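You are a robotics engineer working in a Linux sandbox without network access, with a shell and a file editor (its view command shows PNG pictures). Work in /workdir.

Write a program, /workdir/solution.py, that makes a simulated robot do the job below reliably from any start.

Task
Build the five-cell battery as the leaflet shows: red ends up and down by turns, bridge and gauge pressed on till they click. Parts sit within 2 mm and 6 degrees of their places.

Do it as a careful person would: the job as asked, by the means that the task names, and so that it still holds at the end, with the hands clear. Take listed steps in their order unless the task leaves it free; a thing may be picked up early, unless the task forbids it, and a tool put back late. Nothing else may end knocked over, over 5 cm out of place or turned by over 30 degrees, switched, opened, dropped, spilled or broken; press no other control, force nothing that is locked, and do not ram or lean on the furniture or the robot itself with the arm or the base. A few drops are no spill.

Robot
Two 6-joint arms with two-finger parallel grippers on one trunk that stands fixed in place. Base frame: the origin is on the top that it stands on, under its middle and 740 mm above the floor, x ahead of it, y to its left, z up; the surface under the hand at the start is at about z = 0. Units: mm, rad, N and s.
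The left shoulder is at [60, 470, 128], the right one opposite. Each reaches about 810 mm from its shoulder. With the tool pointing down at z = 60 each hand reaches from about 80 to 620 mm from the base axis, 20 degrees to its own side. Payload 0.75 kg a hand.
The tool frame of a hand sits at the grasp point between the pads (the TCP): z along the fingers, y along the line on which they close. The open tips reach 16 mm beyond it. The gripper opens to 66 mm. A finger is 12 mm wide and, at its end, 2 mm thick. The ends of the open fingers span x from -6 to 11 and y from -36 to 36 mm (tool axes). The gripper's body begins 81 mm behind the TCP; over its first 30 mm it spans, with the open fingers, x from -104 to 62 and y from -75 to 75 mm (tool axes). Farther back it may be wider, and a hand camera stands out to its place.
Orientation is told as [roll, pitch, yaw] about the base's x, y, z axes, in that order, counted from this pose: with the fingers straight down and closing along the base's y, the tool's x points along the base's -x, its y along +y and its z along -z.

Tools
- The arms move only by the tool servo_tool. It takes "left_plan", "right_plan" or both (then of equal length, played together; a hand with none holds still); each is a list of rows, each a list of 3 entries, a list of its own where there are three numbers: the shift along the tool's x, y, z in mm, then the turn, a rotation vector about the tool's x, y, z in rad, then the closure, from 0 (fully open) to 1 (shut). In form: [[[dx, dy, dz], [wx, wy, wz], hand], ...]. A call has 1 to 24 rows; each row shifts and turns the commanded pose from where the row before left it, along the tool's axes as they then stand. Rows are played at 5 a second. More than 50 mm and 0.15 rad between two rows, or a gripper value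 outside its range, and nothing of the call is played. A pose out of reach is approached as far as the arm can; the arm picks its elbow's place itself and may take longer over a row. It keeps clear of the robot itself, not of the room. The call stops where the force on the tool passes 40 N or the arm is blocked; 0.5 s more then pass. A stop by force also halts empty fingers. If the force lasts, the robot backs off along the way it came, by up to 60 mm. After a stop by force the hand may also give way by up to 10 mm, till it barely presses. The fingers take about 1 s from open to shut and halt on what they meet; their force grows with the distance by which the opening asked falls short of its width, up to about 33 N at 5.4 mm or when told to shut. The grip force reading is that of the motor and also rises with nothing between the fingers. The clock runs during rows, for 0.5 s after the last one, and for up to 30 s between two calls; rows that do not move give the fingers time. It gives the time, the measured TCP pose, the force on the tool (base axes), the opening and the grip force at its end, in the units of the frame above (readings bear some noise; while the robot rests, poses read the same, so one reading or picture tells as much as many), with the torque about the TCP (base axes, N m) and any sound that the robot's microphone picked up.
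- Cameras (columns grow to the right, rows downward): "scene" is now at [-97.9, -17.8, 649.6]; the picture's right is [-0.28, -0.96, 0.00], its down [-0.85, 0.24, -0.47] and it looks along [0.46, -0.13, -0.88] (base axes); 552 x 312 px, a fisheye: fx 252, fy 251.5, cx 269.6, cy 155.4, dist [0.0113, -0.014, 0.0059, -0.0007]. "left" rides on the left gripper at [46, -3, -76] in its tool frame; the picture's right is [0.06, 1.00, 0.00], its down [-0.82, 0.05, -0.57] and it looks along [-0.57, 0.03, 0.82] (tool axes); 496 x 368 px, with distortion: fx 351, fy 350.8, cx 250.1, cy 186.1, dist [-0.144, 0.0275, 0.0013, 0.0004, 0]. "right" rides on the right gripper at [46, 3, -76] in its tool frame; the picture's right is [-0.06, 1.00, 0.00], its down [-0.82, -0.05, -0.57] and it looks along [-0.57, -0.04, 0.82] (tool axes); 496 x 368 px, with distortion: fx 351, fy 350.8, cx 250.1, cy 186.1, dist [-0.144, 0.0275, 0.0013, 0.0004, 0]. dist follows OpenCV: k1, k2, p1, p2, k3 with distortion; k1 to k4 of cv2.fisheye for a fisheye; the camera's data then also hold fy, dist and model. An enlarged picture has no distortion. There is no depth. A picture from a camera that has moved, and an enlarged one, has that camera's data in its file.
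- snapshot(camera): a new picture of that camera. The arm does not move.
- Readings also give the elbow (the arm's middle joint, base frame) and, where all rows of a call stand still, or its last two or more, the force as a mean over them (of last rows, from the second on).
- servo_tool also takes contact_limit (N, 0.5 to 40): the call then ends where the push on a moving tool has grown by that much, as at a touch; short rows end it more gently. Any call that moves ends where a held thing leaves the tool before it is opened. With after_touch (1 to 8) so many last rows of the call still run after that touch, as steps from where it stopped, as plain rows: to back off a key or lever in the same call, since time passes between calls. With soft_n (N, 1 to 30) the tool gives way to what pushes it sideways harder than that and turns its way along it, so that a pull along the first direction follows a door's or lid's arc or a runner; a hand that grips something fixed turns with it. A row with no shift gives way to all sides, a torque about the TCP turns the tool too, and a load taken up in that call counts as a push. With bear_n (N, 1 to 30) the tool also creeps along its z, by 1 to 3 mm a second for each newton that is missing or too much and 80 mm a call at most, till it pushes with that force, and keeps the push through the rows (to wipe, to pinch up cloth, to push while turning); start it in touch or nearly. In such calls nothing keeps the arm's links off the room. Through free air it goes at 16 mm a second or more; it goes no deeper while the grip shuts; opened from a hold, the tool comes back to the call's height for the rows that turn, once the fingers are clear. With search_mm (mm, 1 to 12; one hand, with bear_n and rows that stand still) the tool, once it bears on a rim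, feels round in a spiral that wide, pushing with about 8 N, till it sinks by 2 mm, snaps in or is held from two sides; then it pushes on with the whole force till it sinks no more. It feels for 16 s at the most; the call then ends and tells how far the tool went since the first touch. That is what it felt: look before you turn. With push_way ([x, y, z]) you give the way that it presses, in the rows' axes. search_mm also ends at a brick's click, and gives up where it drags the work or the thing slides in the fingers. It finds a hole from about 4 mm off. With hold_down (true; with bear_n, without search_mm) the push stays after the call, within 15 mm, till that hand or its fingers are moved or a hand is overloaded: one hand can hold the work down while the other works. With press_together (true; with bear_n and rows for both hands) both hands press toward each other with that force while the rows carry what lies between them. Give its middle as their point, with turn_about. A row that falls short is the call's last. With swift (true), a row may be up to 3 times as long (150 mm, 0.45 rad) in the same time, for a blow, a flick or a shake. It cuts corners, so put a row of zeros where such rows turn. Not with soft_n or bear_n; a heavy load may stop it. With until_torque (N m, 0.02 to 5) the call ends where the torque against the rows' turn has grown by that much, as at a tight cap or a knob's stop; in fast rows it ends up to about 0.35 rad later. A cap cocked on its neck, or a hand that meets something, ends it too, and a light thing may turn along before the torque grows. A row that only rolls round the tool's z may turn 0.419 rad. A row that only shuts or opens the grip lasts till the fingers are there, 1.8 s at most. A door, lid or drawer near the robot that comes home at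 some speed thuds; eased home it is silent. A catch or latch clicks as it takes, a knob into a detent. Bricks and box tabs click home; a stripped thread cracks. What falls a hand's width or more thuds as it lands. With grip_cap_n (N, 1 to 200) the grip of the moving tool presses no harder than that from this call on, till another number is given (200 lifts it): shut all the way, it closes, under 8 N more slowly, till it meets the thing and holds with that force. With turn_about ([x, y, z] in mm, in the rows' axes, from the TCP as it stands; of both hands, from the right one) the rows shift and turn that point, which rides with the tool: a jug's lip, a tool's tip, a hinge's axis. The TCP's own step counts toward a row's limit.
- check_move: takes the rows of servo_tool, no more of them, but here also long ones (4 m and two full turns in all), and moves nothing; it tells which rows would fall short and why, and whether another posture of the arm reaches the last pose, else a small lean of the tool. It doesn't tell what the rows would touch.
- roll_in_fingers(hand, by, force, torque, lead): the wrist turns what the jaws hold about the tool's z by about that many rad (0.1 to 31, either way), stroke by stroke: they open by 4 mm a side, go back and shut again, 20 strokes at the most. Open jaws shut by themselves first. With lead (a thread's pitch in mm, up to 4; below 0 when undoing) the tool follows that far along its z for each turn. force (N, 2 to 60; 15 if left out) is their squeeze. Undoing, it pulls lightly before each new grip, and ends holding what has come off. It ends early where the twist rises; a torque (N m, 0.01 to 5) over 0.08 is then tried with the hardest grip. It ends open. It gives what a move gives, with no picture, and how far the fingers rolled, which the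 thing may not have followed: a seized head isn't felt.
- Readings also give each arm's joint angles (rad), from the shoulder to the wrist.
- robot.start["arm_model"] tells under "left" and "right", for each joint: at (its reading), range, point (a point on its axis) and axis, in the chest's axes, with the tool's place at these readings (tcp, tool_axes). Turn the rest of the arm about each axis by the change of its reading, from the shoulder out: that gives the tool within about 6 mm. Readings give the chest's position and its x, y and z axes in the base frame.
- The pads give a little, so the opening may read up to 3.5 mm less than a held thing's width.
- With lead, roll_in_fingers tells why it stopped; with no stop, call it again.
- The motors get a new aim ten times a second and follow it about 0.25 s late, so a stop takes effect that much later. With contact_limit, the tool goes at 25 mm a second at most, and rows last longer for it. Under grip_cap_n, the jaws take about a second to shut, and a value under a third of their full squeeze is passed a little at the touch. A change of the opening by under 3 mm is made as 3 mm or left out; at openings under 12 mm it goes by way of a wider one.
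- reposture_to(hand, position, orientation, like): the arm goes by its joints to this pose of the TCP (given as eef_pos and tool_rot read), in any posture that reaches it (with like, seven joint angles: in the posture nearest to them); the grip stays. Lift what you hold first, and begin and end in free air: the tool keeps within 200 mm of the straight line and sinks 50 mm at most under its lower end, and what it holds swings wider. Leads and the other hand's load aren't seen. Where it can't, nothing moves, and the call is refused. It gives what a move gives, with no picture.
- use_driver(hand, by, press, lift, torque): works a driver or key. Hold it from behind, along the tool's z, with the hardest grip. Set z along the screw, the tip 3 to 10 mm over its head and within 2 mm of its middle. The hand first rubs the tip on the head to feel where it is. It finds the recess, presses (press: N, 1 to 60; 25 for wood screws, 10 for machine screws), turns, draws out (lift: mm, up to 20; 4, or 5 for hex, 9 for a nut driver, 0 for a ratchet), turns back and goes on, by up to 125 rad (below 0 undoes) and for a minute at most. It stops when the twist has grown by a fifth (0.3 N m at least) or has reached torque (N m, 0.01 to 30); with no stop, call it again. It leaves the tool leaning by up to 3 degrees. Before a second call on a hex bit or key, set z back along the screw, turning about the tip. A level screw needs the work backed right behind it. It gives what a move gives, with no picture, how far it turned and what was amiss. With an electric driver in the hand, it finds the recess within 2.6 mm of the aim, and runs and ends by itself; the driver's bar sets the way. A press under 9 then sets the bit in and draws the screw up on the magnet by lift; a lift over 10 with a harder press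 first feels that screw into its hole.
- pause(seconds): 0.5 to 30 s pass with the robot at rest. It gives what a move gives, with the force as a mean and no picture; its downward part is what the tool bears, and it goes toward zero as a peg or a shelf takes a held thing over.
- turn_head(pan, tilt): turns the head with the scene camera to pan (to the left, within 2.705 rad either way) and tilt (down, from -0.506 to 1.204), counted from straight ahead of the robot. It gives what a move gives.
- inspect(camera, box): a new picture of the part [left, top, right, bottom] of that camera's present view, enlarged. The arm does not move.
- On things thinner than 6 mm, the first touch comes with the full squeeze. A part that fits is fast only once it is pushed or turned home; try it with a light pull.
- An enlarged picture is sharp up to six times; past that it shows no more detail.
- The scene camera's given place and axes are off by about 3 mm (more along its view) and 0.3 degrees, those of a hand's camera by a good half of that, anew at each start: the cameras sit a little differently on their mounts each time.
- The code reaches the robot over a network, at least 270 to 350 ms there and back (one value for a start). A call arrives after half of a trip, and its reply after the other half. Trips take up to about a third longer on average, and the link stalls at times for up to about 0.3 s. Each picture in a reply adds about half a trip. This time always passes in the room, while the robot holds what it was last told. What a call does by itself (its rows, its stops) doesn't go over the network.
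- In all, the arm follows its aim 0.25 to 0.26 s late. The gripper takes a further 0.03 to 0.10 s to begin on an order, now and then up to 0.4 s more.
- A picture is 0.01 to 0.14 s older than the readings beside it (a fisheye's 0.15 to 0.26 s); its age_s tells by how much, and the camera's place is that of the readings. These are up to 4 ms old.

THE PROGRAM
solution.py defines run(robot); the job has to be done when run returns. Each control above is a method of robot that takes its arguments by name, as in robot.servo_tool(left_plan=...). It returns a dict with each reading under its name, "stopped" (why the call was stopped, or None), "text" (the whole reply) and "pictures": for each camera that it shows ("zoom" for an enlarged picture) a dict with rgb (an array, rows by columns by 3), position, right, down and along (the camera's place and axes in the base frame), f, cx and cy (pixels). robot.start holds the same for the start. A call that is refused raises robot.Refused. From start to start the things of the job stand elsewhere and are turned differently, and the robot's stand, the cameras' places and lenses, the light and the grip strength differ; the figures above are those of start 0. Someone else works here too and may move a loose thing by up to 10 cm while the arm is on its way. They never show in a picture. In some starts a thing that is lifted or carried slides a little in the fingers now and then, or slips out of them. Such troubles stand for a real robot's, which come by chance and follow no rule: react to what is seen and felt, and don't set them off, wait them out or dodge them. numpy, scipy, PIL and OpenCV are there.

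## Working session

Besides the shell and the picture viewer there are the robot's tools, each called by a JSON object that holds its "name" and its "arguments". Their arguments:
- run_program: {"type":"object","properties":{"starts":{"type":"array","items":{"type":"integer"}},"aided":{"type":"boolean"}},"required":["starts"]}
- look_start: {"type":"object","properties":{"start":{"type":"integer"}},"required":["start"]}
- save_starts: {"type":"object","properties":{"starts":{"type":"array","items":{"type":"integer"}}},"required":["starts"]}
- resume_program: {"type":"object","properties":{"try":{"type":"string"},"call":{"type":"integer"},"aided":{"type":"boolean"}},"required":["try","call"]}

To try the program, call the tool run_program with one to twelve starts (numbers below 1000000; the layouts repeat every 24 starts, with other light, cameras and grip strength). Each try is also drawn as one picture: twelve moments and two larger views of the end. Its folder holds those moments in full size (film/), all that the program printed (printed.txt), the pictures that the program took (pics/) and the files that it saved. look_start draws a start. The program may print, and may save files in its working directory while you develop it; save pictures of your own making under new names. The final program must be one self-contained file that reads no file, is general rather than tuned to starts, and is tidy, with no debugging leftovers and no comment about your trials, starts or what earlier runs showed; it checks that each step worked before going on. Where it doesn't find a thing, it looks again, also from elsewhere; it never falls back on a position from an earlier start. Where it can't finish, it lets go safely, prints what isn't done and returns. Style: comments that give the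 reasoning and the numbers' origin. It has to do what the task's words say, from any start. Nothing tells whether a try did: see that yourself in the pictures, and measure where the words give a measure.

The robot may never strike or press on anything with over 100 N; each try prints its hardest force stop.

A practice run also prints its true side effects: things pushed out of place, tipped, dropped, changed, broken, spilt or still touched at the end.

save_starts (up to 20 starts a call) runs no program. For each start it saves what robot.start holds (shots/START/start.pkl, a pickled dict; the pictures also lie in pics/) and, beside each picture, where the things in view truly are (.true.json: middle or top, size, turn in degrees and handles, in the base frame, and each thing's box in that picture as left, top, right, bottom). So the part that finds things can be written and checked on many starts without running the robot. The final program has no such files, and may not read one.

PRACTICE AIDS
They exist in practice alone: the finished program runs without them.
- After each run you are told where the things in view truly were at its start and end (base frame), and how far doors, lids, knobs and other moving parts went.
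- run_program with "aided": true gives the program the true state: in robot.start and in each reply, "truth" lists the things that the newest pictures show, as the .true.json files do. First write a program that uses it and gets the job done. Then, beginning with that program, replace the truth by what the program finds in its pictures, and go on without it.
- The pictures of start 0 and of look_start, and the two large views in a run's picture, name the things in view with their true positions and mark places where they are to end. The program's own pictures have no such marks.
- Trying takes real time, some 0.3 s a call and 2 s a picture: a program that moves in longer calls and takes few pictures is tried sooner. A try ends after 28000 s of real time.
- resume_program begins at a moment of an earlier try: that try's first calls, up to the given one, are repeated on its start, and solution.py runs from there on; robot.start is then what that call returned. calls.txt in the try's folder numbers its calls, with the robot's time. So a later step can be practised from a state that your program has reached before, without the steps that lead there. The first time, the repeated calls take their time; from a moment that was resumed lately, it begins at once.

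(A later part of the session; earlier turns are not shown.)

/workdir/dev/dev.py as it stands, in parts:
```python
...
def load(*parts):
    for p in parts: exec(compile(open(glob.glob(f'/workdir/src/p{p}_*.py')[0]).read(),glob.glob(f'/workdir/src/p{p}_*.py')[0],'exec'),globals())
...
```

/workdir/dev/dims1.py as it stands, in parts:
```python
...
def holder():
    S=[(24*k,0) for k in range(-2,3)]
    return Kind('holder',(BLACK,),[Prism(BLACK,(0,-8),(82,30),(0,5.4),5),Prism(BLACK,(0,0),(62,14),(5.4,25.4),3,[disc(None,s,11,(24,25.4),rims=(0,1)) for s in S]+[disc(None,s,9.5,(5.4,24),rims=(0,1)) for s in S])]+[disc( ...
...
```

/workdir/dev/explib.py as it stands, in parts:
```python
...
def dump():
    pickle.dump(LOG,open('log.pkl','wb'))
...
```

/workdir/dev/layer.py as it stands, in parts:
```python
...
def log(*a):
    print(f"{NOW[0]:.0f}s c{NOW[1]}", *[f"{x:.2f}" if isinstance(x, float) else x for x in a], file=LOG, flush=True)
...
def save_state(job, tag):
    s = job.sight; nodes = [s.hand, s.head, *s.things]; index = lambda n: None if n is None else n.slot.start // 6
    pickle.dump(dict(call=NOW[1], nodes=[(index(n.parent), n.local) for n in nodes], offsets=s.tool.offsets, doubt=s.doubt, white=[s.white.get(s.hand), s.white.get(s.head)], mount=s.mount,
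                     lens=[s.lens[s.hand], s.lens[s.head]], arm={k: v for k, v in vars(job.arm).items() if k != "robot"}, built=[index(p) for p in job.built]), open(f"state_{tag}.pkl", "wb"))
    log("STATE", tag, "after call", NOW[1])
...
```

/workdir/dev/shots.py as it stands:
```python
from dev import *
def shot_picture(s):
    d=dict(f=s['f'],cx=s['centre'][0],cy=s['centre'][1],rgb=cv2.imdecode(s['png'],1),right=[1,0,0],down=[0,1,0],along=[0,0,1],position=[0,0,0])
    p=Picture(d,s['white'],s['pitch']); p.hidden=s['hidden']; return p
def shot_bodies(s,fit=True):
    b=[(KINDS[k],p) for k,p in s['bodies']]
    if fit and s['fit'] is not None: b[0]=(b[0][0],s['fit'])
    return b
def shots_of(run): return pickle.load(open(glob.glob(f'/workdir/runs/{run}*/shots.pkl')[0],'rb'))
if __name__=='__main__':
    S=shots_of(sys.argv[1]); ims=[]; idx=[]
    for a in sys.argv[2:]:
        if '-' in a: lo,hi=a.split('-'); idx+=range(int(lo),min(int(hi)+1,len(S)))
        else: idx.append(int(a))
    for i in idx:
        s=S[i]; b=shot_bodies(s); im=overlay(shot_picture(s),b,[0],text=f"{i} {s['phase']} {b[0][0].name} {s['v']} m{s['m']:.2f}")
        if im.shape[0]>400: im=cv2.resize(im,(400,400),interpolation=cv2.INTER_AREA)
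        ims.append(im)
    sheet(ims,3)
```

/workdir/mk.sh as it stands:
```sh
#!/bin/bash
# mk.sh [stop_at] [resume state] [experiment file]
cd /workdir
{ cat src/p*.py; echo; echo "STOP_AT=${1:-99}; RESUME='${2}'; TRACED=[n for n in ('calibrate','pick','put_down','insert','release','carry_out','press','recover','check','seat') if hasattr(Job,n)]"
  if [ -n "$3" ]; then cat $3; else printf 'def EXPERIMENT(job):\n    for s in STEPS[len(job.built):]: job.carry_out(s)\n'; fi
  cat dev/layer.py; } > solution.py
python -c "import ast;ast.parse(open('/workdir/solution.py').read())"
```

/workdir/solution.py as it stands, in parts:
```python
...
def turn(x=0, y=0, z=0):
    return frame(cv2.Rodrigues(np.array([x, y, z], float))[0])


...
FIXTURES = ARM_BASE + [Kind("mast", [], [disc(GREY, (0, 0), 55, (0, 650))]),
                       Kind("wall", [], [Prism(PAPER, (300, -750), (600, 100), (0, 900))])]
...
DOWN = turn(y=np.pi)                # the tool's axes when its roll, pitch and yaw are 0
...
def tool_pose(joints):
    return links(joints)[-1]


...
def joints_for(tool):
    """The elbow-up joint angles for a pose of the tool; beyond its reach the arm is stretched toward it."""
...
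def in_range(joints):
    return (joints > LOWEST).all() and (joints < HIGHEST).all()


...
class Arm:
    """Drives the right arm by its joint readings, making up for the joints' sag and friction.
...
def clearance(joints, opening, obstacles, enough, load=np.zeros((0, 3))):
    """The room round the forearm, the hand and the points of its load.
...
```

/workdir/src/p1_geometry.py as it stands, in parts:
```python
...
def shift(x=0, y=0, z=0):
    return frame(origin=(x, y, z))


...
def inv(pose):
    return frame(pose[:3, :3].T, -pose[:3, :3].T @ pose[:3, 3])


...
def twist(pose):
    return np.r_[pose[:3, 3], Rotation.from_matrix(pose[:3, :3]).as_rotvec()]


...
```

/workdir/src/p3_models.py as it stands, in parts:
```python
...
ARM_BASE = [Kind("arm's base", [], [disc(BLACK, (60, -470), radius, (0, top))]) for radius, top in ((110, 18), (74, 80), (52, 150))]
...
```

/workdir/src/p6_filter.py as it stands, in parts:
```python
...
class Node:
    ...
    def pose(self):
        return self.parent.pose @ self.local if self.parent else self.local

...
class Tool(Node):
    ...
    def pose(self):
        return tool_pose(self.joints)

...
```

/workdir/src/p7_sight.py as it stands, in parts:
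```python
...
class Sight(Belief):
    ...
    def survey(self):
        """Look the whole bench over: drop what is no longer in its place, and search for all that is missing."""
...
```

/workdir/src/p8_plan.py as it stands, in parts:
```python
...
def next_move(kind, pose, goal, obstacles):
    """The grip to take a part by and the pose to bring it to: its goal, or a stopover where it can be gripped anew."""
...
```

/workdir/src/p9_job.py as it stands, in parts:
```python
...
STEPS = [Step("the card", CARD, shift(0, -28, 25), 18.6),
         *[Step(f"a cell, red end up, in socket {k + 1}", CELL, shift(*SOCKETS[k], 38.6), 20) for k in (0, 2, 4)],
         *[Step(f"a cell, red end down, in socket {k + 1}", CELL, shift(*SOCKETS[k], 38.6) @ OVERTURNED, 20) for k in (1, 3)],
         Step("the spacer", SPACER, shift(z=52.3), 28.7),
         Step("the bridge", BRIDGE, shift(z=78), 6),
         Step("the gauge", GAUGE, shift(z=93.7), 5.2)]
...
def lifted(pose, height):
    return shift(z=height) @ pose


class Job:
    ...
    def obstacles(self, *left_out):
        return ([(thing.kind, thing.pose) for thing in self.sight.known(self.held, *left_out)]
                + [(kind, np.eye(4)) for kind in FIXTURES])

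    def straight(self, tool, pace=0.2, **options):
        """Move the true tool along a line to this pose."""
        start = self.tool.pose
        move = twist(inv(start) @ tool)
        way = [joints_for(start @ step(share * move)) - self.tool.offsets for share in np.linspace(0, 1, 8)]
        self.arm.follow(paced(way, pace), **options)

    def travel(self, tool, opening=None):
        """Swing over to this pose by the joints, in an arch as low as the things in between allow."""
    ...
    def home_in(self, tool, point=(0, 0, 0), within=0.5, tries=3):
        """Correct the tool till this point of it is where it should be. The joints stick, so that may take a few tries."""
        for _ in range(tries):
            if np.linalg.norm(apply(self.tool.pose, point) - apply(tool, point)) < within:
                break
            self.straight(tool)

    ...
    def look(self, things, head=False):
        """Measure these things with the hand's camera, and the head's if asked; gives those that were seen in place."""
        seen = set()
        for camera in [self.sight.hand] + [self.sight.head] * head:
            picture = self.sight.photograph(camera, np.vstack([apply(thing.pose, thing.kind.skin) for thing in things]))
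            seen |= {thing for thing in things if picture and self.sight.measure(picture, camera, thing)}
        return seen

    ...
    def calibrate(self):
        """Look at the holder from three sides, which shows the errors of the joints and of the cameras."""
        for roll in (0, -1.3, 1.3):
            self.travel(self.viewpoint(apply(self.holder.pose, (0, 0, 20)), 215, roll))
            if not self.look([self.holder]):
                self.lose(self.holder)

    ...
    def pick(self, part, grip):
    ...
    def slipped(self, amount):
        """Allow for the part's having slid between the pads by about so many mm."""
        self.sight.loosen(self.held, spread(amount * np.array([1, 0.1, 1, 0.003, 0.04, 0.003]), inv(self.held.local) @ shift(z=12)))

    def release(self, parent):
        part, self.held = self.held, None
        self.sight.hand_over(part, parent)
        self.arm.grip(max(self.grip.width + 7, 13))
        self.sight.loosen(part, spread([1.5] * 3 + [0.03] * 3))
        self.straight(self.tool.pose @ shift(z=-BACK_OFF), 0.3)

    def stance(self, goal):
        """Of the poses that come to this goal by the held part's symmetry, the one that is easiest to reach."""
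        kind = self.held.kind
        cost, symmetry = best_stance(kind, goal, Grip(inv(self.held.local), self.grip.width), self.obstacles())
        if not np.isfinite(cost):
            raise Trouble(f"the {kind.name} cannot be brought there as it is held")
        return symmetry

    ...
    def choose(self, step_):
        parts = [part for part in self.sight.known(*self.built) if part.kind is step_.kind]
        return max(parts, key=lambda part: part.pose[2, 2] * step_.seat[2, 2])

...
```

View /workdir/tmp/b.png

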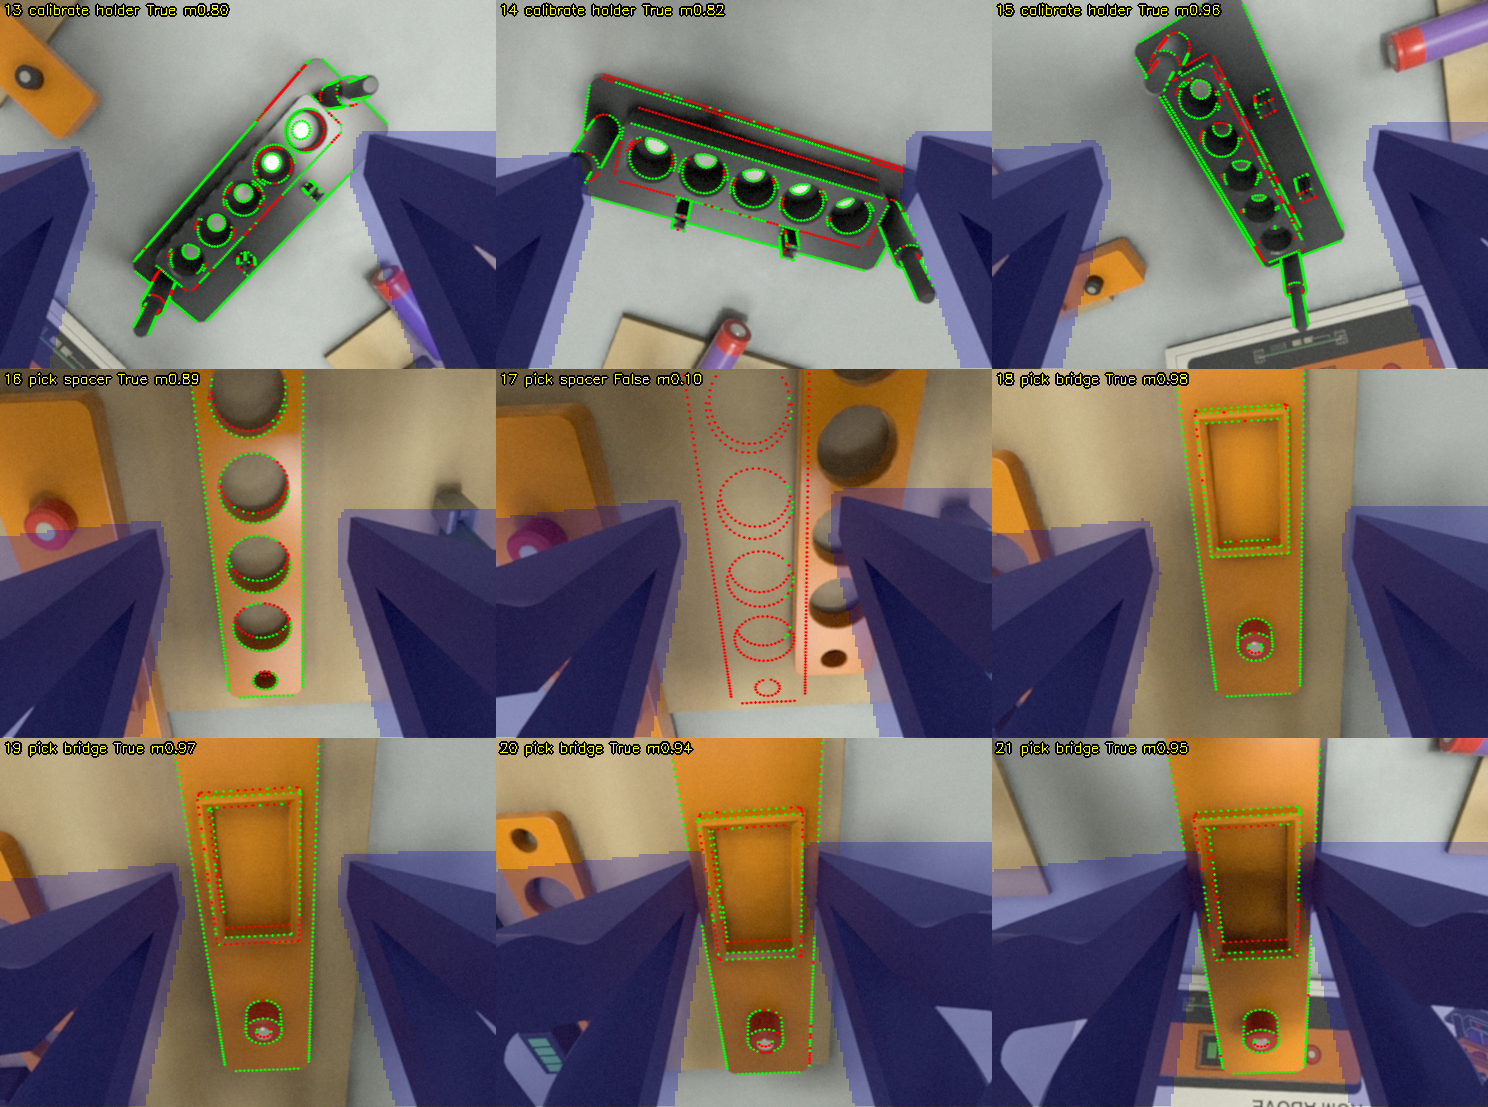

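View /workdir/tmp/a.png

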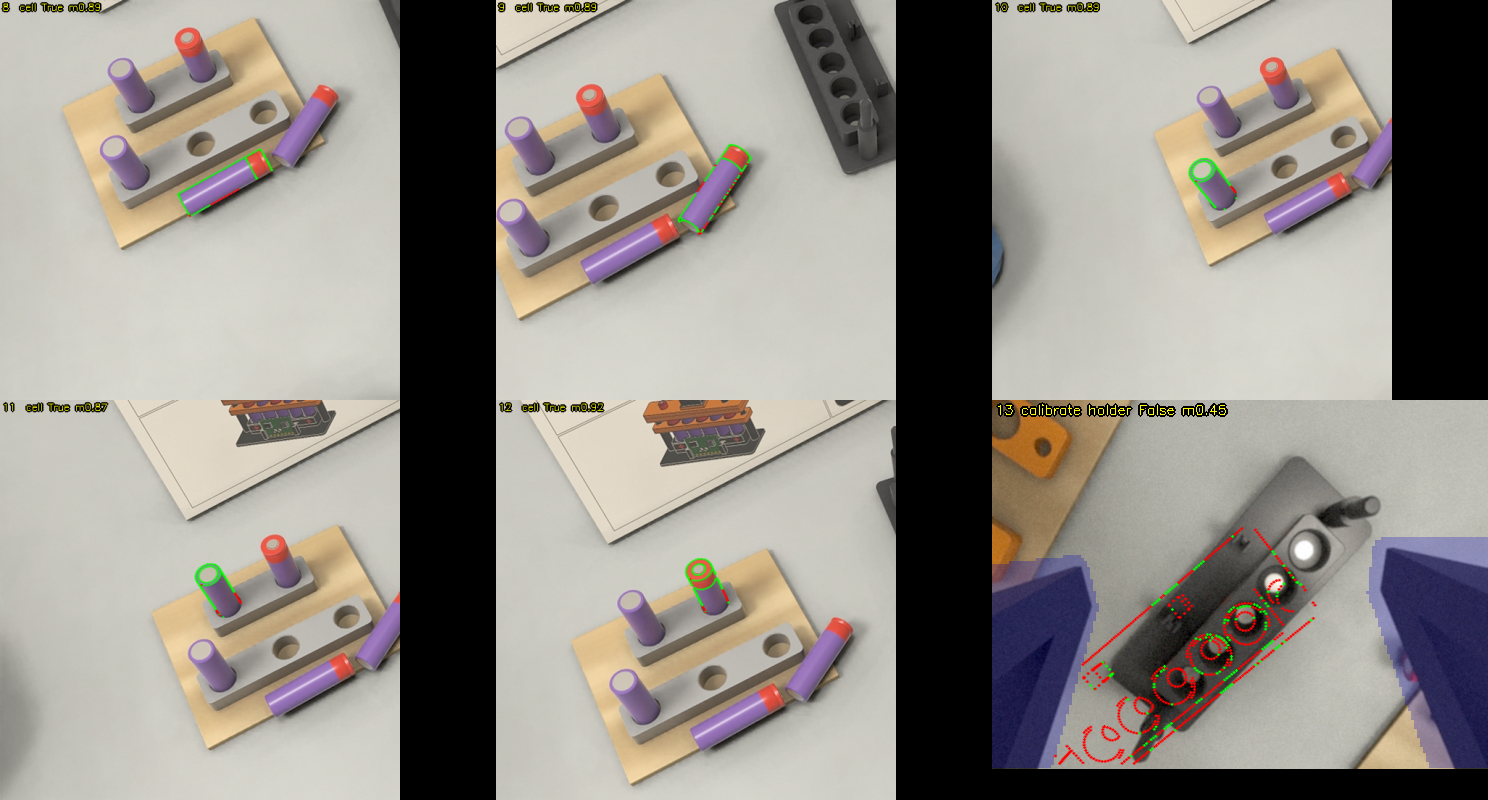

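```bash
cd /workdir; cat > tmp/ex3.py <<'EOF'
def build(self):
    self.sight.survey(); self.calibrate(); holder=self.holder
    for k in (7,8):
        step_=STEPS[k]; part=self.choose(step_)
        grip,target,_=next_move(part.kind,part.pose,holder.pose@step_.seat,self.obstacles(part)); self.pick(part,grip)
        seat=step_.seat@self.stance(holder.pose@step_.seat)
        def tool_at(height): return lifted(holder.pose @ seat, height) @ inv(part.local)
        def height(): return part.pose[2, 3] - (holder.pose @ seat)[2, 3]
        things=[holder,part]+self.built
        self.travel(tool_at(36)); self.slipped(2); self.look(things, head=True)
        self.straight(tool_at(16)); self.slipped(0.3); self.look(things, head=True)
        self.home_in(tool_at(11))
        for h in (7,4,2,0,-2,-4,-6,-8,-10,-12):
            try: self.straight(tool_at(h),0.1,free=False)
            except Trouble as e: log('TROUBLE',e); break
            log('aim',h,'height',height(), self.arm.reply['right_wrist_force'])
            if h in (0,-4,-8): self.slipped(1); self.look(things,head=True); log('seen',twist(inv(holder.pose@seat)@part.pose), twist(grip.pose@part.local)[:3])
            if abs(self.arm.reply['right_wrist_force'][2])>30: break
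        self.straight(tool_at(height()),0.1,free=False)
        self.release(holder); self.look(things, head=True); log('seen',twist(inv(holder.pose@seat)@part.pose))
        self.built.append(part); save_state(self,k+1)
        if k==7: STEPS[8]=STEPS[8]._replace(seat=part.local@shift(z=15.7))
Job.build=build
EOF
./mk.sh 99 "" tmp/ex3.py
```

```text
(no output)
```

{"name": "run_program", "arguments": {"starts": [9]}}

```text
start 9: the program ran to its end; ended at 115 s after 71 calls; force stops 0; side effects: none; picture: runs/016_start9/film.png
truly, at the start (base frame, mm): cell holder middle [282.0, -190.0, 39.0], turned -91.0 degrees; green protection card middle [223.0, -351.0, 25.0], turned -88.0 degrees; purple lithium cell middle [258.0, 10.0, 39.0], turned -92.0 degrees; purple lithium cell middle [259.0, 60.0, 39.0], turned -92.0 degrees; purple lithium cell middle [313.0, -17.0, 39.0], turned -92.0 degrees; purple lithium cell middle [315.0, 33.0, 39.0], turned -92.0 degrees; purple lithium cell middle [256.0, -40.0, 39.0], turned -92.0 degrees; orange cell spacer middle [287.0, -389.0, 11.0], turned -88.0 degrees; orange contact bridge middle [350.0, -386.0, 18.0], turned -88.0 degrees; charge gauge module middle [225.0, -508.0, 9.0], turned -167.0 degrees; blue workshop t-shirt middle [328.0, 307.0, 44.0], its own corners (two of the hem, then the upper outer ends) [[422.0, 316.0, 4.0], [318.0, 288.0, 2.0], [409.0, 436.0, 12.0], [397.0, 248.0, 1.0]], the middle of its top edge [218.0, 340.0, 4.0], 12% lying open; lamp test box middle [485.0, 735.0, 48.0], turned -90.0 degrees; yellow test lead middle [305.0, 739.0, 3.0]; pack parts board middle [292.0, -388.0, 10.0], turned -88.0 degrees; battery leaflet middle [545.0, -284.0, 133.0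], turned -101.0 degrees; blue test lead middle [230.0, 739.0, 3.0]
truly, at the end (base frame, mm): cell holder middle [283.0, -189.0, 39.0], turned -91.0 degrees; green protection card middle [223.0, -351.0, 25.0], turned -88.0 degrees; purple lithium cell middle [258.0, 10.0, 39.0], turned -92.0 degrees; purple lithium cell middle [259.0, 60.0, 39.0], turned -92.0 degrees; purple lithium cell middle [313.0, -17.0, 39.0], turned -92.0 degrees; purple lithium cell middle [315.0, 33.0, 39.0], turned -92.0 degrees; purple lithium cell middle [256.0, -40.0, 39.0], turned -92.0 degrees; orange cell spacer middle [287.0, -389.0, 11.0], turned -88.0 degrees; orange contact bridge middle [291.0, -189.0, 83.0], turned -91.0 degrees; charge gauge module middle [225.0, -508.0, 9.0], turned -167.0 degrees; pack parts board middle [292.0, -388.0, 10.0], turned -88.0 degrees; blue workshop t-shirt middle [328.0, 307.0, 44.0], its own corners (two of the hem, then the upper outer ends) [[422.0, 316.0, 4.0], [318.0, 288.0, 2.0], [409.0, 436.0, 12.0], [397.0, 248.0, 1.0]], the middle of its top edge [218.0, 340.0, 4.0], 12% lying open; lamp test box middle [485.0, 735.0, 48.0], turned -90.0 degrees; yellow test lead middle [305.0, 739.0, 3.0]; blue test lead middle [230.0, 739.0, 3.0]; battery leaflet middle [545.0, -284.0, 133.0], turned -101.0 degrees
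                                                             ~~~~~~~~~^^^^^^^^^^^
  File "solution.py", line 1341, in g
    return f(self, *a, **k)
  File "solution.py", line 1186, in pick
    raise Trouble(f"the fingers missed the {part.kind.name}")
<run_path>.Trouble: the fingers missed the gauge
```

```bash
cd /workdir; sed -n 20,200p runs/016_start9/log.txt | cut -c1-190; cd dev; python shots.py 016_start9 18-40
```

```text
41s c25   #15 hand holder True m0.85 q0.71 moved [ 0.5  0.6 -0.2] [ 0.2 -0.3  0.1] sig [2.6 2.4 1.8]
41s c25 pick bridge 
48s c26     follow n21 at [ 357. -389.   71.] err [ 3.  -0.8  1. ] dq [-8  3 -8  4  0 -6] F [-3.6, -0.6, -0.2] w 43.90
48s c27   #16 hand bridge True m0.93 q0.96 moved [-4.  -3.6 -0.1] [-0.4  0.6  0.1] sig [2.6 2.7 1.8]
50s c28     follow n5 at [ 350. -383.   44.] err [-0.9  1.7  0.6] dq [ 3 -5  3  7 -3 -2] F [1.4, -0.5, 1.7] w 48.00
50s c29   #17 hand bridge True m0.95 q0.94 moved [-0.1 -0.1 -0.2] [-0.1  0.  -0. ] sig [0.4 0.4 0.6]
52s c30     follow n2 at [ 350. -385.   43.] err [-0.8 -0.6 -0.4] dq [ 1  0  2 -3  1 -2] F [-2.9, -1.2, -0.8] w 48.00
54s c31     follow n3 at [ 351. -384.   25.] err [ 0.6  0.5 -0.3] dq [ 0  2 -2  2 -2  0] F [0.0, 0.1, 1.9] w 48.00
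57s c33     follow n4 at [ 351. -385.   60.] err [ 0.2 -0.5  0. ] dq [-4  1 -1  4  2 -6] F [0.1, 0.0, -3.5] w 31.50
60s c34     follow n8 at [ 291. -191.  124.] err [-0.1 -2.4 -1.3] dq [ 0 -1  6 -8  1  8] F [-2.0, -3.3, -1.2] w 31.50
60s c35   #18 hand holder False m0.43 q0.86 moved [-0.   1.8  0. ] [ 0.2  0.  -0.1] sig [1.6 1.8 1.3]
60s c35   #19 hand bridge True m0.92 q0.87 moved [ 0.6 -0.2  0.3] [-0.3 -0.2  0.5] sig [2.3 0.8 2.3]
60s c36   #20 head holder True m0.94 q0.89 moved [-0.2 -0.2  0.3] [-0.   0.1 -0. ] sig [0.4 0.7 1.1]
60s c36   #21 head bridge True m0.99 q0.98 moved [ 0.5 -0.7 -1.7] [ 0.2 -0.2 -0. ] sig [1.3 1.5 1.6]
63s c37     follow n3 at [ 293. -188.  106.] err [1.  0.4 0.1] dq [-1  2 -3 -1  0 -2] F [0.4, 0.6, 1.5] w 31.50
63s c38   #22 hand holder True m0.58 q0.94 moved [ 0.4  0.6 -0.6] [ 0.1 -0.1 -0. ] sig [0.8 0.8 1.1]
63s c38   #23 hand bridge True m0.92 q0.90 moved [ 0. -0.  0.] [-0.1  0.  -0. ] sig [0.4 0.2 0.5]
63s c39   #24 head holder True m0.93 q0.87 moved [-0.2 -0.3  0.5] [-0.   0.1 -0. ] sig [0.3 0.6 0.9]
63s c39   #25 head bridge True m0.99 q0.98 moved [ 0.7  0.7 -1.5] [ 0.1 -0.1 -0.1] sig [0.5 0.6 1.1]
66s c40     follow n2 at [ 293. -188.  101.] err [-0.2 -0.2  0.2] dq [ 1 -3  3 -1 -2  0] F [0.3, 1.1, 2.0] w 31.50
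67s c41     follow n2 at [ 293. -188.   97.] err [0.6 0.3 0.4] dq [ 0  0 -1 -1 -1 -2] F [-0.1, 0.3, 2.1] w 31.50
67s c41 aim 7 height 7.35 [-0.1, 0.3, 2.1]
69s c42     follow n2 at [ 293. -188.   94.] err [0.3 0.1 0.3] dq [ 0 -2  1  0 -3  0] F [0.5, 0.2, 1.2] w 31.50
69s c42 aim 4 height 4.25 [0.5, 0.2, 1.2]
70s c43     follow n2 at [ 293. -188.   93.] err [ 0.5 -0.2  1.7] dq [-1 -3 -2 -2  3 -2] F [-1.6, -2.8, 6.6] w 31.50
70s c43 aim 2 height 3.65 [-1.6, -2.8, 6.6]
71s c44     follow n2 at [ 293. -188.   91.] err [0.4 0.2 1.5] dq [ 0 -1 -3  0  4 -2] F [1.2, -0.4, 10.3] w 31.50
71s c44 aim 0 height 1.46 [1.2, -0.4, 10.3]
71s c45   #26 hand holder True m0.67 q0.91 moved [-0.   0.6 -0.4] [ 0.1 -0.  -0. ] sig [0.5 0.3 0.7]
71s c45   #27 hand bridge True m0.93 q0.92 moved [ 0.  -0.   0.1] [-0.1 -0.  -0. ] sig [1.  0.2 1.1]
71s c46   #28 head holder True m0.87 q0.75 moved [-0.7  0.5  0.4] [ 0.2  0.3 -0. ] sig [0.3 0.5 0.8]
71s c46   #29 head bridge True m0.99 q0.97 moved [ 0.2  0.8 -1.3] [ 0.   0.1 -0.1] sig [0.5 0.5 1. ]
71s c46 seen [-1.24  0.05  1.82  0.    0.   -0.  ] [ 1.09 -0.23  1.31]
74s c47     follow n2 at [ 293. -188.   90.] err [0.1 0.5 3.4] dq [ 0 -6 -4  2  6 -2] F [-0.9, -0.8, 12.9] w 31.50
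74s c47 aim -2 height 1.40 [-0.9, -0.8, 12.9]
76s c48     follow n3 at [ 293. -188.   90.] err [0.2 0.5 5.3] dq [ 0 -9 -8  2 12 -2] F [-2.0, -2.6, 17.1] w 31.50
76s c48 aim -4 height 1.30 [-2.0, -2.6, 17.1]
76s c49   #30 hand holder True m0.77 q0.94 moved [-0.1  0.2 -0.2] [ 0.1 -0.   0. ] sig [0.4 0.2 0.6]
76s c49   #31 hand bridge True m0.94 q0.92 moved [ 0.1 -0.   0.1] [-0.1 -0.2 -0. ] sig [1.  0.2 1.1]
76s c50   #32 head holder True m0.88 q0.78 moved [-0.9 -0.4  1.2] [0.1 0.2 0. ] sig [0.3 0.5 0.8]
76s c50   #33 head bridge True m0.99 q0.97 moved [ 0.2  0.5 -0.8] [-0.1 -0.  -0. ] sig [0.4 0.5 0.9]
76s c50 seen [-1.24  0.18  1.44  0.    0.   -0.  ] [ 1.19 -0.24  1.53]
79s c51 TEXT servo_tool ['heard: snap']
79s c51     follow n3 at [ 293. -188.   90.] err [-0.1 -0.   6.7] dq [  0 -12  -8   1  17  -1] F [-2.7, -2.9, 21.8] w 31.50
79s c51 aim -6 height 0.68 [-2.7, -2.9, 21.8]
80s c52     follow n3 at [ 293. -188.   89.] err [-0.   0.1  8.7] dq [  0 -16 -11   1  21  -1] F [-4.0, -5.0, 23.6] w 31.50
80s c52 aim -8 height 0.67 [-4.0, -5.0, 23.6]
80s c53   #34 hand holder True m0.78 q0.94 moved [-0.1  0.2 -0.2] [ 0.1 -0.  -0. ] sig [0.4 0.2 0.5]
80s c53   #35 hand bridge True m0.94 q0.91 moved [ 0. -0.  0.] [-0.1 -0.3  0. ] sig [1.  0.1 1. ]
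80s c54   #36 head holder True m0.86 q0.73 moved [-1.  -0.6  1.7] [0.1 0.2 0. ] sig [0.2 0.4 0.7]
80s c54   #37 head bridge True m0.99 q0.98 moved [ 0.2  0.6 -1. ] [-0.1 -0.  -0. ] sig [0.4 0.5 0.8]
80s c54 seen [-1.08  0.21  0.61  0.   -0.   -0.  ] [ 1.19 -0.24  1.57]
84s c55     follow n4 at [ 293. -188.   89.] err [ 0.1  0.3 10.6] dq [  1 -21 -11  -1  21   1] F [-6.9, -6.9, 28.5] w 31.50
84s c55 aim -10 height 0.58 [-6.9, -6.9, 28.5]
86s c56     follow n4 at [ 293. -188.   89.] err [ 0.3  0.4 12.5] dq [  1 -27 -10  -2  21   2] F [-7.2, -7.2, 31.0] w 31.50
86s c56 aim -12 height 0.47 [-7.2, -7.2, 31.0]
87s c57     follow n3 at [ 294. -187.   90.] err [0.8 1.  0.5] dq [ 0 -1 -1 -1 -5  0] F [-2.6, -2.9, -2.0] w 31.50
87s c57 release holder
91s c59     follow n5 at [ 294. -188.  135.] err [0.4 0.6 0.1] dq [ 0  3 -4  1  2 -4] F [-0.6, -0.2, -1.5] w 39.50
91s c60   #38 hand holder False m0.49 q0.86 moved [-0.7  0.3  0.2] [ 0.1  0.1 -0.1] sig [0.7 0.5 0.6]
91s c60   #39 hand bridge True m0.89 q0.92 moved [-0.3 -0.6 -0.7] [-0.7  0.  -0. ] sig [1.6 1.6 1.6]
91s c61   #40 head holder True m0.87 q0.75 moved [-0.8 -0.   1.1] [0.1 0.2 0.1] sig [0.2 0.4 0.7]
91s c61   #41 head bridge True m0.99 q0.98 moved [ 0.2  0.5 -0.3] [ 0.1 -0.2  0.1] sig [0.6 0.6 0.9]
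91s c61 seen [-1.15  0.36  0.6  -0.    0.    0.  ]
91s c61 STATE 8 after call 61
91s c61 pick gauge 
106s c63     follow n28 at [ 226. -510.   69.] err [1.5 1.3 0.3] dq [ -7  -1  -1  15  -5 -18] F [0.0, -0.9, 2.3] w 50.40
106s c64   #42 hand gauge True m0.96 q0.94 moved [-1.1  0.2 -3.1] [ 2.6 -0.3 -0.1] sig [2.2 1.6 2.4]
107s c65 TEXT servo_tool ["right hand out of reach, approached as far as the arm can: row 3 (row 3: the arm would meet the robot's body; short by 6.0 mm and 0.0 rad)"]
107s c65     follow n4 at [ 225. -510.   51.] err [1.2 1.1 9.7] dq [ 16 -30 -19  -8  45  19] F [0.4, 0.0, 2.5] w 50.40
107s c66   #43 hand gauge True m0.95 q0.92 moved [-0.   0.2 -0.3] [ 0.1 -0.  -0. ] sig [0.4 0.6 0.4]
109s c67 TEXT servo_tool ["right hand out of reach, approached as far as the arm can: row 2 (row 2: the arm would meet the robot's body; short by 5.0 mm and 0.0 rad)"]
109s c67     follow n3 at [ 224. -510.   51.] err [0.9 1.1 9.1] dq [ 17 -30 -17  -9  42  20] F [0.1, -0.1, 1.9] w 50.40
110s c68 TEXT servo_tool ["right hand out of reach, approached as far as the arm can: row 2 (row 2: the arm would meet the robot's body; short by 4.0 mm and 0.0 rad)"]
110s c68     follow n2 at [ 224. -510.   50.] err [0.6 1.1 9. ] dq [ 16 -31 -16  -9  42  22] F [0.2, -0.1, 1.5] w 50.40
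112s c69 TEXT servo_tool ["right hand out of reach, approached as far as the arm can: row 2 (row 2: the arm would meet the robot's body; short by 9.0 mm and 0.0 rad)"]
112s c69     follow n4 at [ 224. -510.   50.] err [-0.1  0.9 26.8] dq [ 18 -94 -48 -10 139  24] F [0.1, -0.2, 1.1] w 50.40
113s c70 TEXT servo_tool ["right hand out of reach, approached as far as the arm can: row 2 (row 2: the arm would meet the robot's body; short by 4.0 mm and 0.0 rad)"]
113s c70     follow n4 at [ 222. -509.   50.] err [-1.6  1.3 26.5] dq [ 18 -93 -48 -10 145  24] F [0.7, -1.6, 1.6] w 50.40
115s c71 Traceback (most recent call last):
  File "solution.py", line 1381, in run
    else: _run(robot)
          ~~~~^^^^^^^
  File "solution.py", line 1277, in run
    Job(robot).build()
    ~~~~~~~~~~~~~~~~^^
  File "solution.py", line 1284, in build
    grip,target,_=next_move(part.kind,part.pose,holder.pose@step_.seat,self.obstacles(part)); self.pick(part,grip)
                                                                                              ~~~~~~~~~^^^^^^^^^^^
  File "solution.py", line 1341, in g
    return f(self, *a, **k)
  File "solution.py", line 1186, in pick
    raise Trouble(f"the fingers missed the {part.kind.name}")
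<run_path>.Trouble: the fingers missed the gauge

115s c71 END real 146.48
```

```bash
cd /workdir; cat > tmp/ex4.py <<'EOF'
def run(robot):
    import pickle
    arm=Arm(robot); rng=np.random.default_rng(1); out=[]
    fixtures=[(k,np.eye(4)) for k in FIXTURES]
    while len(out)<900:
        near=len(out)%3>0
        p=(rng.uniform(90,330),rng.uniform(-640,-280),rng.uniform(14,70)) if near else (rng.uniform(70,450),rng.uniform(-630,170),rng.uniform(14,110))
        tilt=0 if rng.random()<0.5 else rng.uniform(-1,1)
        T=shift(*p)@turn(z=rng.uniform(-np.pi,np.pi))@turn(y=tilt)@DOWN
        q=joints_for(T); q1=joints_for(shift(z=120)@T)
        if not(in_range(q) and in_range(q1)) or abs(q[3]-q1[3])>1.5: continue
        gap=clearance(q,40,fixtures,200)
        if gap<-3: continue
        poses=[tool_pose(j) for j in np.linspace(arm.joints,q1,9)]+[T]
        rows=[]
        for a,b in zip(poses,poses[1:]):
            m=twist(inv(a)@b); rows.append([m[:3].tolist(),m[3:].tolist(),0.4])
        try: r=robot.check_move(right_plan=rows); txt=r['text']
        except robot.Refused as e: txt='REFUSED '+str(e)
        out.append((T,txt))
    pickle.dump(out,open('reach.pkl','wb')); print(out[0][1])
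EOF
cat src/p*.py tmp/ex4.py > solution.py
```

```text
(no output)
```

{"name": "run_program", "arguments": {"starts": [9]}}

```text
start 9: the program ran to its end; ended at 287 s after 900 calls; force stops 0; side effects: none; picture: runs/017_start9/film.png
truly, at the start (base frame, mm): cell holder middle [282.0, -190.0, 39.0], turned -91.0 degrees; green protection card middle [223.0, -351.0, 25.0], turned -88.0 degrees; purple lithium cell middle [258.0, 10.0, 39.0], turned -92.0 degrees; purple lithium cell middle [259.0, 60.0, 39.0], turned -92.0 degrees; purple lithium cell middle [313.0, -17.0, 39.0], turned -92.0 degrees; purple lithium cell middle [315.0, 33.0, 39.0], turned -92.0 degrees; purple lithium cell middle [256.0, -40.0, 39.0], turned -92.0 degrees; orange cell spacer middle [287.0, -389.0, 11.0], turned -88.0 degrees; orange contact bridge middle [350.0, -386.0, 18.0], turned -88.0 degrees; charge gauge module middle [225.0, -508.0, 9.0], turned -167.0 degrees; blue workshop t-shirt middle [328.0, 307.0, 44.0], its own corners (two of the hem, then the upper outer ends) [[422.0, 316.0, 4.0], [318.0, 288.0, 2.0], [409.0, 436.0, 12.0], [397.0, 248.0, 1.0]], the middle of its top edge [218.0, 340.0, 4.0], 12% lying open; lamp test box middle [485.0, 735.0, 48.0], turned -90.0 degrees; yellow test lead middle [305.0, 739.0, 3.0]; pack parts board middle [292.0, -388.0, 10.0], turned -88.0 degrees; battery leaflet middle [545.0, -284.0, 133.0], turned -101.0 degrees; blue test lead middle [230.0, 739.0, 3.0]
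truly, at the end (base frame, mm): cell holder middle [282.0, -190.0, 39.0], turned -91.0 degrees; green protection card middle [223.0, -351.0, 25.0], turned -88.0 degrees; purple lithium cell middle [258.0, 10.0, 39.0], turned -92.0 degrees; purple lithium cell middle [259.0, 60.0, 39.0], turned -92.0 degrees; purple lithium cell middle [313.0, -17.0, 39.0], turned -92.0 degrees; purple lithium cell middle [315.0, 33.0, 39.0], turned -92.0 degrees; purple lithium cell middle [256.0, -40.0, 39.0], turned -92.0 degrees; orange cell spacer middle [287.0, -389.0, 11.0], turned -88.0 degrees; orange contact bridge middle [350.0, -386.0, 18.0], turned -88.0 degrees; charge gauge module middle [225.0, -508.0, 9.0], turned -167.0 degrees; blue workshop t-shirt middle [328.0, 307.0, 44.0], its own corners (two of the hem, then the upper outer ends) [[422.0, 316.0, 4.0], [318.0, 288.0, 2.0], [409.0, 436.0, 12.0], [397.0, 248.0, 1.0]], the middle of its top edge [218.0, 340.0, 4.0], 12% lying open; lamp test box middle [485.0, 735.0, 48.0], turned -90.0 degrees; yellow test lead middle [305.0, 739.0, 3.0]; pack parts board middle [292.0, -388.0, 10.0], turned -88.0 degrees; battery leaflet middle [545.0, -284.0, 133.0], turned -101.0 degrees; blue test lead middle [230.0, 739.0, 3.0]
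every row is in reach
```

```bash
cd /workdir/dev; cat > reach.py <<'EOF'
from dev import *
import re,collections
R=pickle.load(open('/workdir/runs/017_start9/reach.pkl','rb'))
print(collections.Counter(re.sub(r'[\d.]+','#',t)[:150] for _,t in R).most_common(12))
fx=[(k,np.eye(4)) for k in FIXTURES]
rows=[]
for T,t in R:
    q=joints_for(T); bad='row 9' in t
    rows.append((bad,'every' in t,clearance(q,40,[(k,np.eye(4)) for k in ARM_BASE],200),*T[:3,3],*np.degrees(q)))
rows=np.array(rows)
print(rows[:,0].sum(),rows[:,1].sum())
n=0
for (T,t),r in zip(R,rows):
    if 'every' not in t and n<25: n+=1; print(r[2:].round(),t[:200])
EOF
python reach.py
```

```text
[('every row is in reach', 777), ("right hand would fall short: row # (row #: the arm would meet the robot's body; short by # mm and # rad; no clear posture reaches the last pose from h", 122), ("right hand would fall short: row # (row #: the arm would meet the robot's body; short by # mm and # rad; another posture of the arm reaches the last p", 1)]
123.0 777.0
[   7.  157. -465.   69.    8.  -22.  149.   -3.   79.   -5.] right hand would fall short: row 9 (row 9: the arm would meet the robot's body; short by 35.0 mm and 0.0 rad; no clear posture reaches the last pose from here)
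[   2.  141. -341.   18.   92.   -0.  148.  -28.   65.  156.] right hand would fall short: row 9 (row 9: the arm would meet the robot's body; short by 54.0 mm and 0.0 rad; no clear posture reaches the last pose from here; it does with the tool turned by [-0.14, 
[  18.  191. -401.   40.   52.   -1.  142.  -19.   75.  -18.] right hand would fall short: row 9 (row 9: the arm would meet the robot's body; short by 56.0 mm and 0.0 rad; no clear posture reaches the last pose from here; it does with the tool turned by [0.07, 0
[   6.  186. -534.   61.  -27.  -34.  154.    0.   60. -111.] right hand would fall short: row 9 (row 9: the arm would meet the robot's body; short by 41.0 mm and 0.0 rad; no clear posture reaches the last pose from here)
[   5.  181. -503.   42.  -15.  -35.  159.    0.   57.  -13.] right hand would fall short: row 9 (row 9: the arm would meet the robot's body; short by 18.0 mm and 0.0 rad; no clear posture reaches the last pose from here; it does with the tool turned by [0.017, 
[   3.  242. -418.   16.   50.  -17.  163.  -53.   42.  -56.] right hand would fall short: row 9 (row 9: the arm would meet the robot's body; short by 35.0 mm and 0.0 rad; no clear posture reaches the last pose from here; it does with the tool turned by [-0.035,
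[  -2.  220. -486.   21.   22.  -25.  162.  -32.   44.  -75.] right hand would fall short: row 9 (row 9: the arm would meet the robot's body; short by 55.0 mm and 0.0 rad; no clear posture reaches the last pose from here; it does with the tool turned by [-0.244,
[   5.  185. -536.   68.  -28.  -35.  153.    0.   62. -105.] right hand would fall short: row 9 (row 9: the arm would meet the robot's body; short by 35.0 mm and 0.0 rad; no clear posture reaches the last pose from here)
[  10.  175. -563.   24.  -39.  -25.  157.   -0.   48.  114.] right hand would fall short: row 9 (row 9: the arm would meet the robot's body; short by 79.0 mm and 0.0 rad; no clear posture reaches the last pose from here)
[  12.  220. -461.   26.    3.  -23.  155.    0.   48. -130.] right hand would fall short: row 9 (row 9: the arm would meet the robot's body; short by 33.0 mm and 0.0 rad; no clear posture reaches the last pose from here; it does with the tool turned by [-0.175,
[  -1.  141. -366.   23.   52.  -30.  160.   -0.   49.  129.] right hand would fall short: row 9 (row 9: the arm would meet the robot's body; short by 77.0 mm and 0.0 rad; no clear posture reaches the last pose from here)
[   2.  145. -362.   53.    3.  -16.  156.   33.   71. -147.] right hand would fall short: row 9 (row 9: the arm would meet the robot's body; short by 49.0 mm and 0.0 rad; no clear posture reaches the last pose from here)
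[   6.  179. -533.   36.  -28.  -32.  158.   -0.   53.  125.] right hand would fall short: row 9 (row 9: the arm would meet the robot's body; short by 67.0 mm and 0.0 rad; no clear posture reaches the last pose from here)
[   7.  147. -352.   50.   69.  -32.  156.  -14.   56.   95.] right hand would fall short: row 9 (row 9: the arm would meet the robot's body; short by 52.0 mm and 0.0 rad; no clear posture reaches the last pose from here)
[  23.  184. -369.   50.   14.  -26.  154.   24.   58.   65.] right hand would fall short: row 9 (row 9: the arm would meet the robot's body; short by 30.0 mm and 0.0 rad; no clear posture reaches the last pose from here; it does with the tool turned by [-0.209,
[  -2.  150. -563.   66.  -37.  -35.  154.   -6.   65.  123.] right hand would fall short: row 9 (row 9: the arm would meet the robot's body; short by 38.0 mm and 0.0 rad; no clear posture reaches the last pose from here)
[  26.  165. -337.   40.   52.  -24.  152.    0.   51.  -83.] right hand would fall short: row 9 (row 9: the arm would meet the robot's body; short by 15.0 mm and 0.0 rad; no clear posture reaches the last pose from here; it does with the tool turned by [-0.262,
[   1.  106. -375.   68.  105.   -9.  148.  -20.   84.  -18.] right hand would fall short: row 9 (row 9: the arm would meet the robot's body; short by 35.0 mm and 0.0 rad; no clear posture reaches the last pose from here)
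[  13.  198. -518.   68.  -19.  -34.  152.    0.   62.  -94.] right hand would fall short: row 9 (row 9: the arm would meet the robot's body; short by 35.0 mm and 0.0 rad; no clear posture reaches the last pose from here)
[   6.  148. -365.   28.   50.  -29.  159.    0.   50. -134.] right hand would fall short: row 9 (row 9: the arm would meet the robot's body; short by 71.0 mm and 0.0 rad; no clear posture reaches the last pose from here)
[   5.  214. -281.   28.   37.  -19.  161.   62.   19.   92.] right hand would fall short: row 9 (row 9: the arm would meet the robot's body; short by 32.0 mm and 0.0 rad; no clear posture reaches the last pose from here; it does with the tool turned by [-0.244,
[   8.  216. -446.   22.    9.  -23.  156.    0.   47. -107.] right hand would fall short: row 9 (row 9: the arm would meet the robot's body; short by 46.0 mm and 0.0 rad; no clear posture reaches the last pose from here; it does with the tool turned by [-0.227,
[  10.  189. -479.   60.   -4.  -37.  156.    0.   62. -136.] right hand would fall short: row 9 (row 9: the arm would meet the robot's body; short by 43.0 mm and 0.0 rad; no clear posture reaches the last pose from here)
[  30.  219. -474.   44.   -1.  -27.  153.   -0.   54.   44.] right hand would fall short: row 9 (row 9: the arm would meet the robot's body; short by 15.0 mm and 0.0 rad; no clear posture reaches the last pose from here; it does with the tool turned by [-0.192,
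[  11.  194. -455.   67.    6.  -37.  154.    0.   63.  -43.] right hand would fall short: row 9 (row 9: the arm would meet the robot's body; short by 34.0 mm and 0.0 rad; no clear posture reaches the last pose from here)
```

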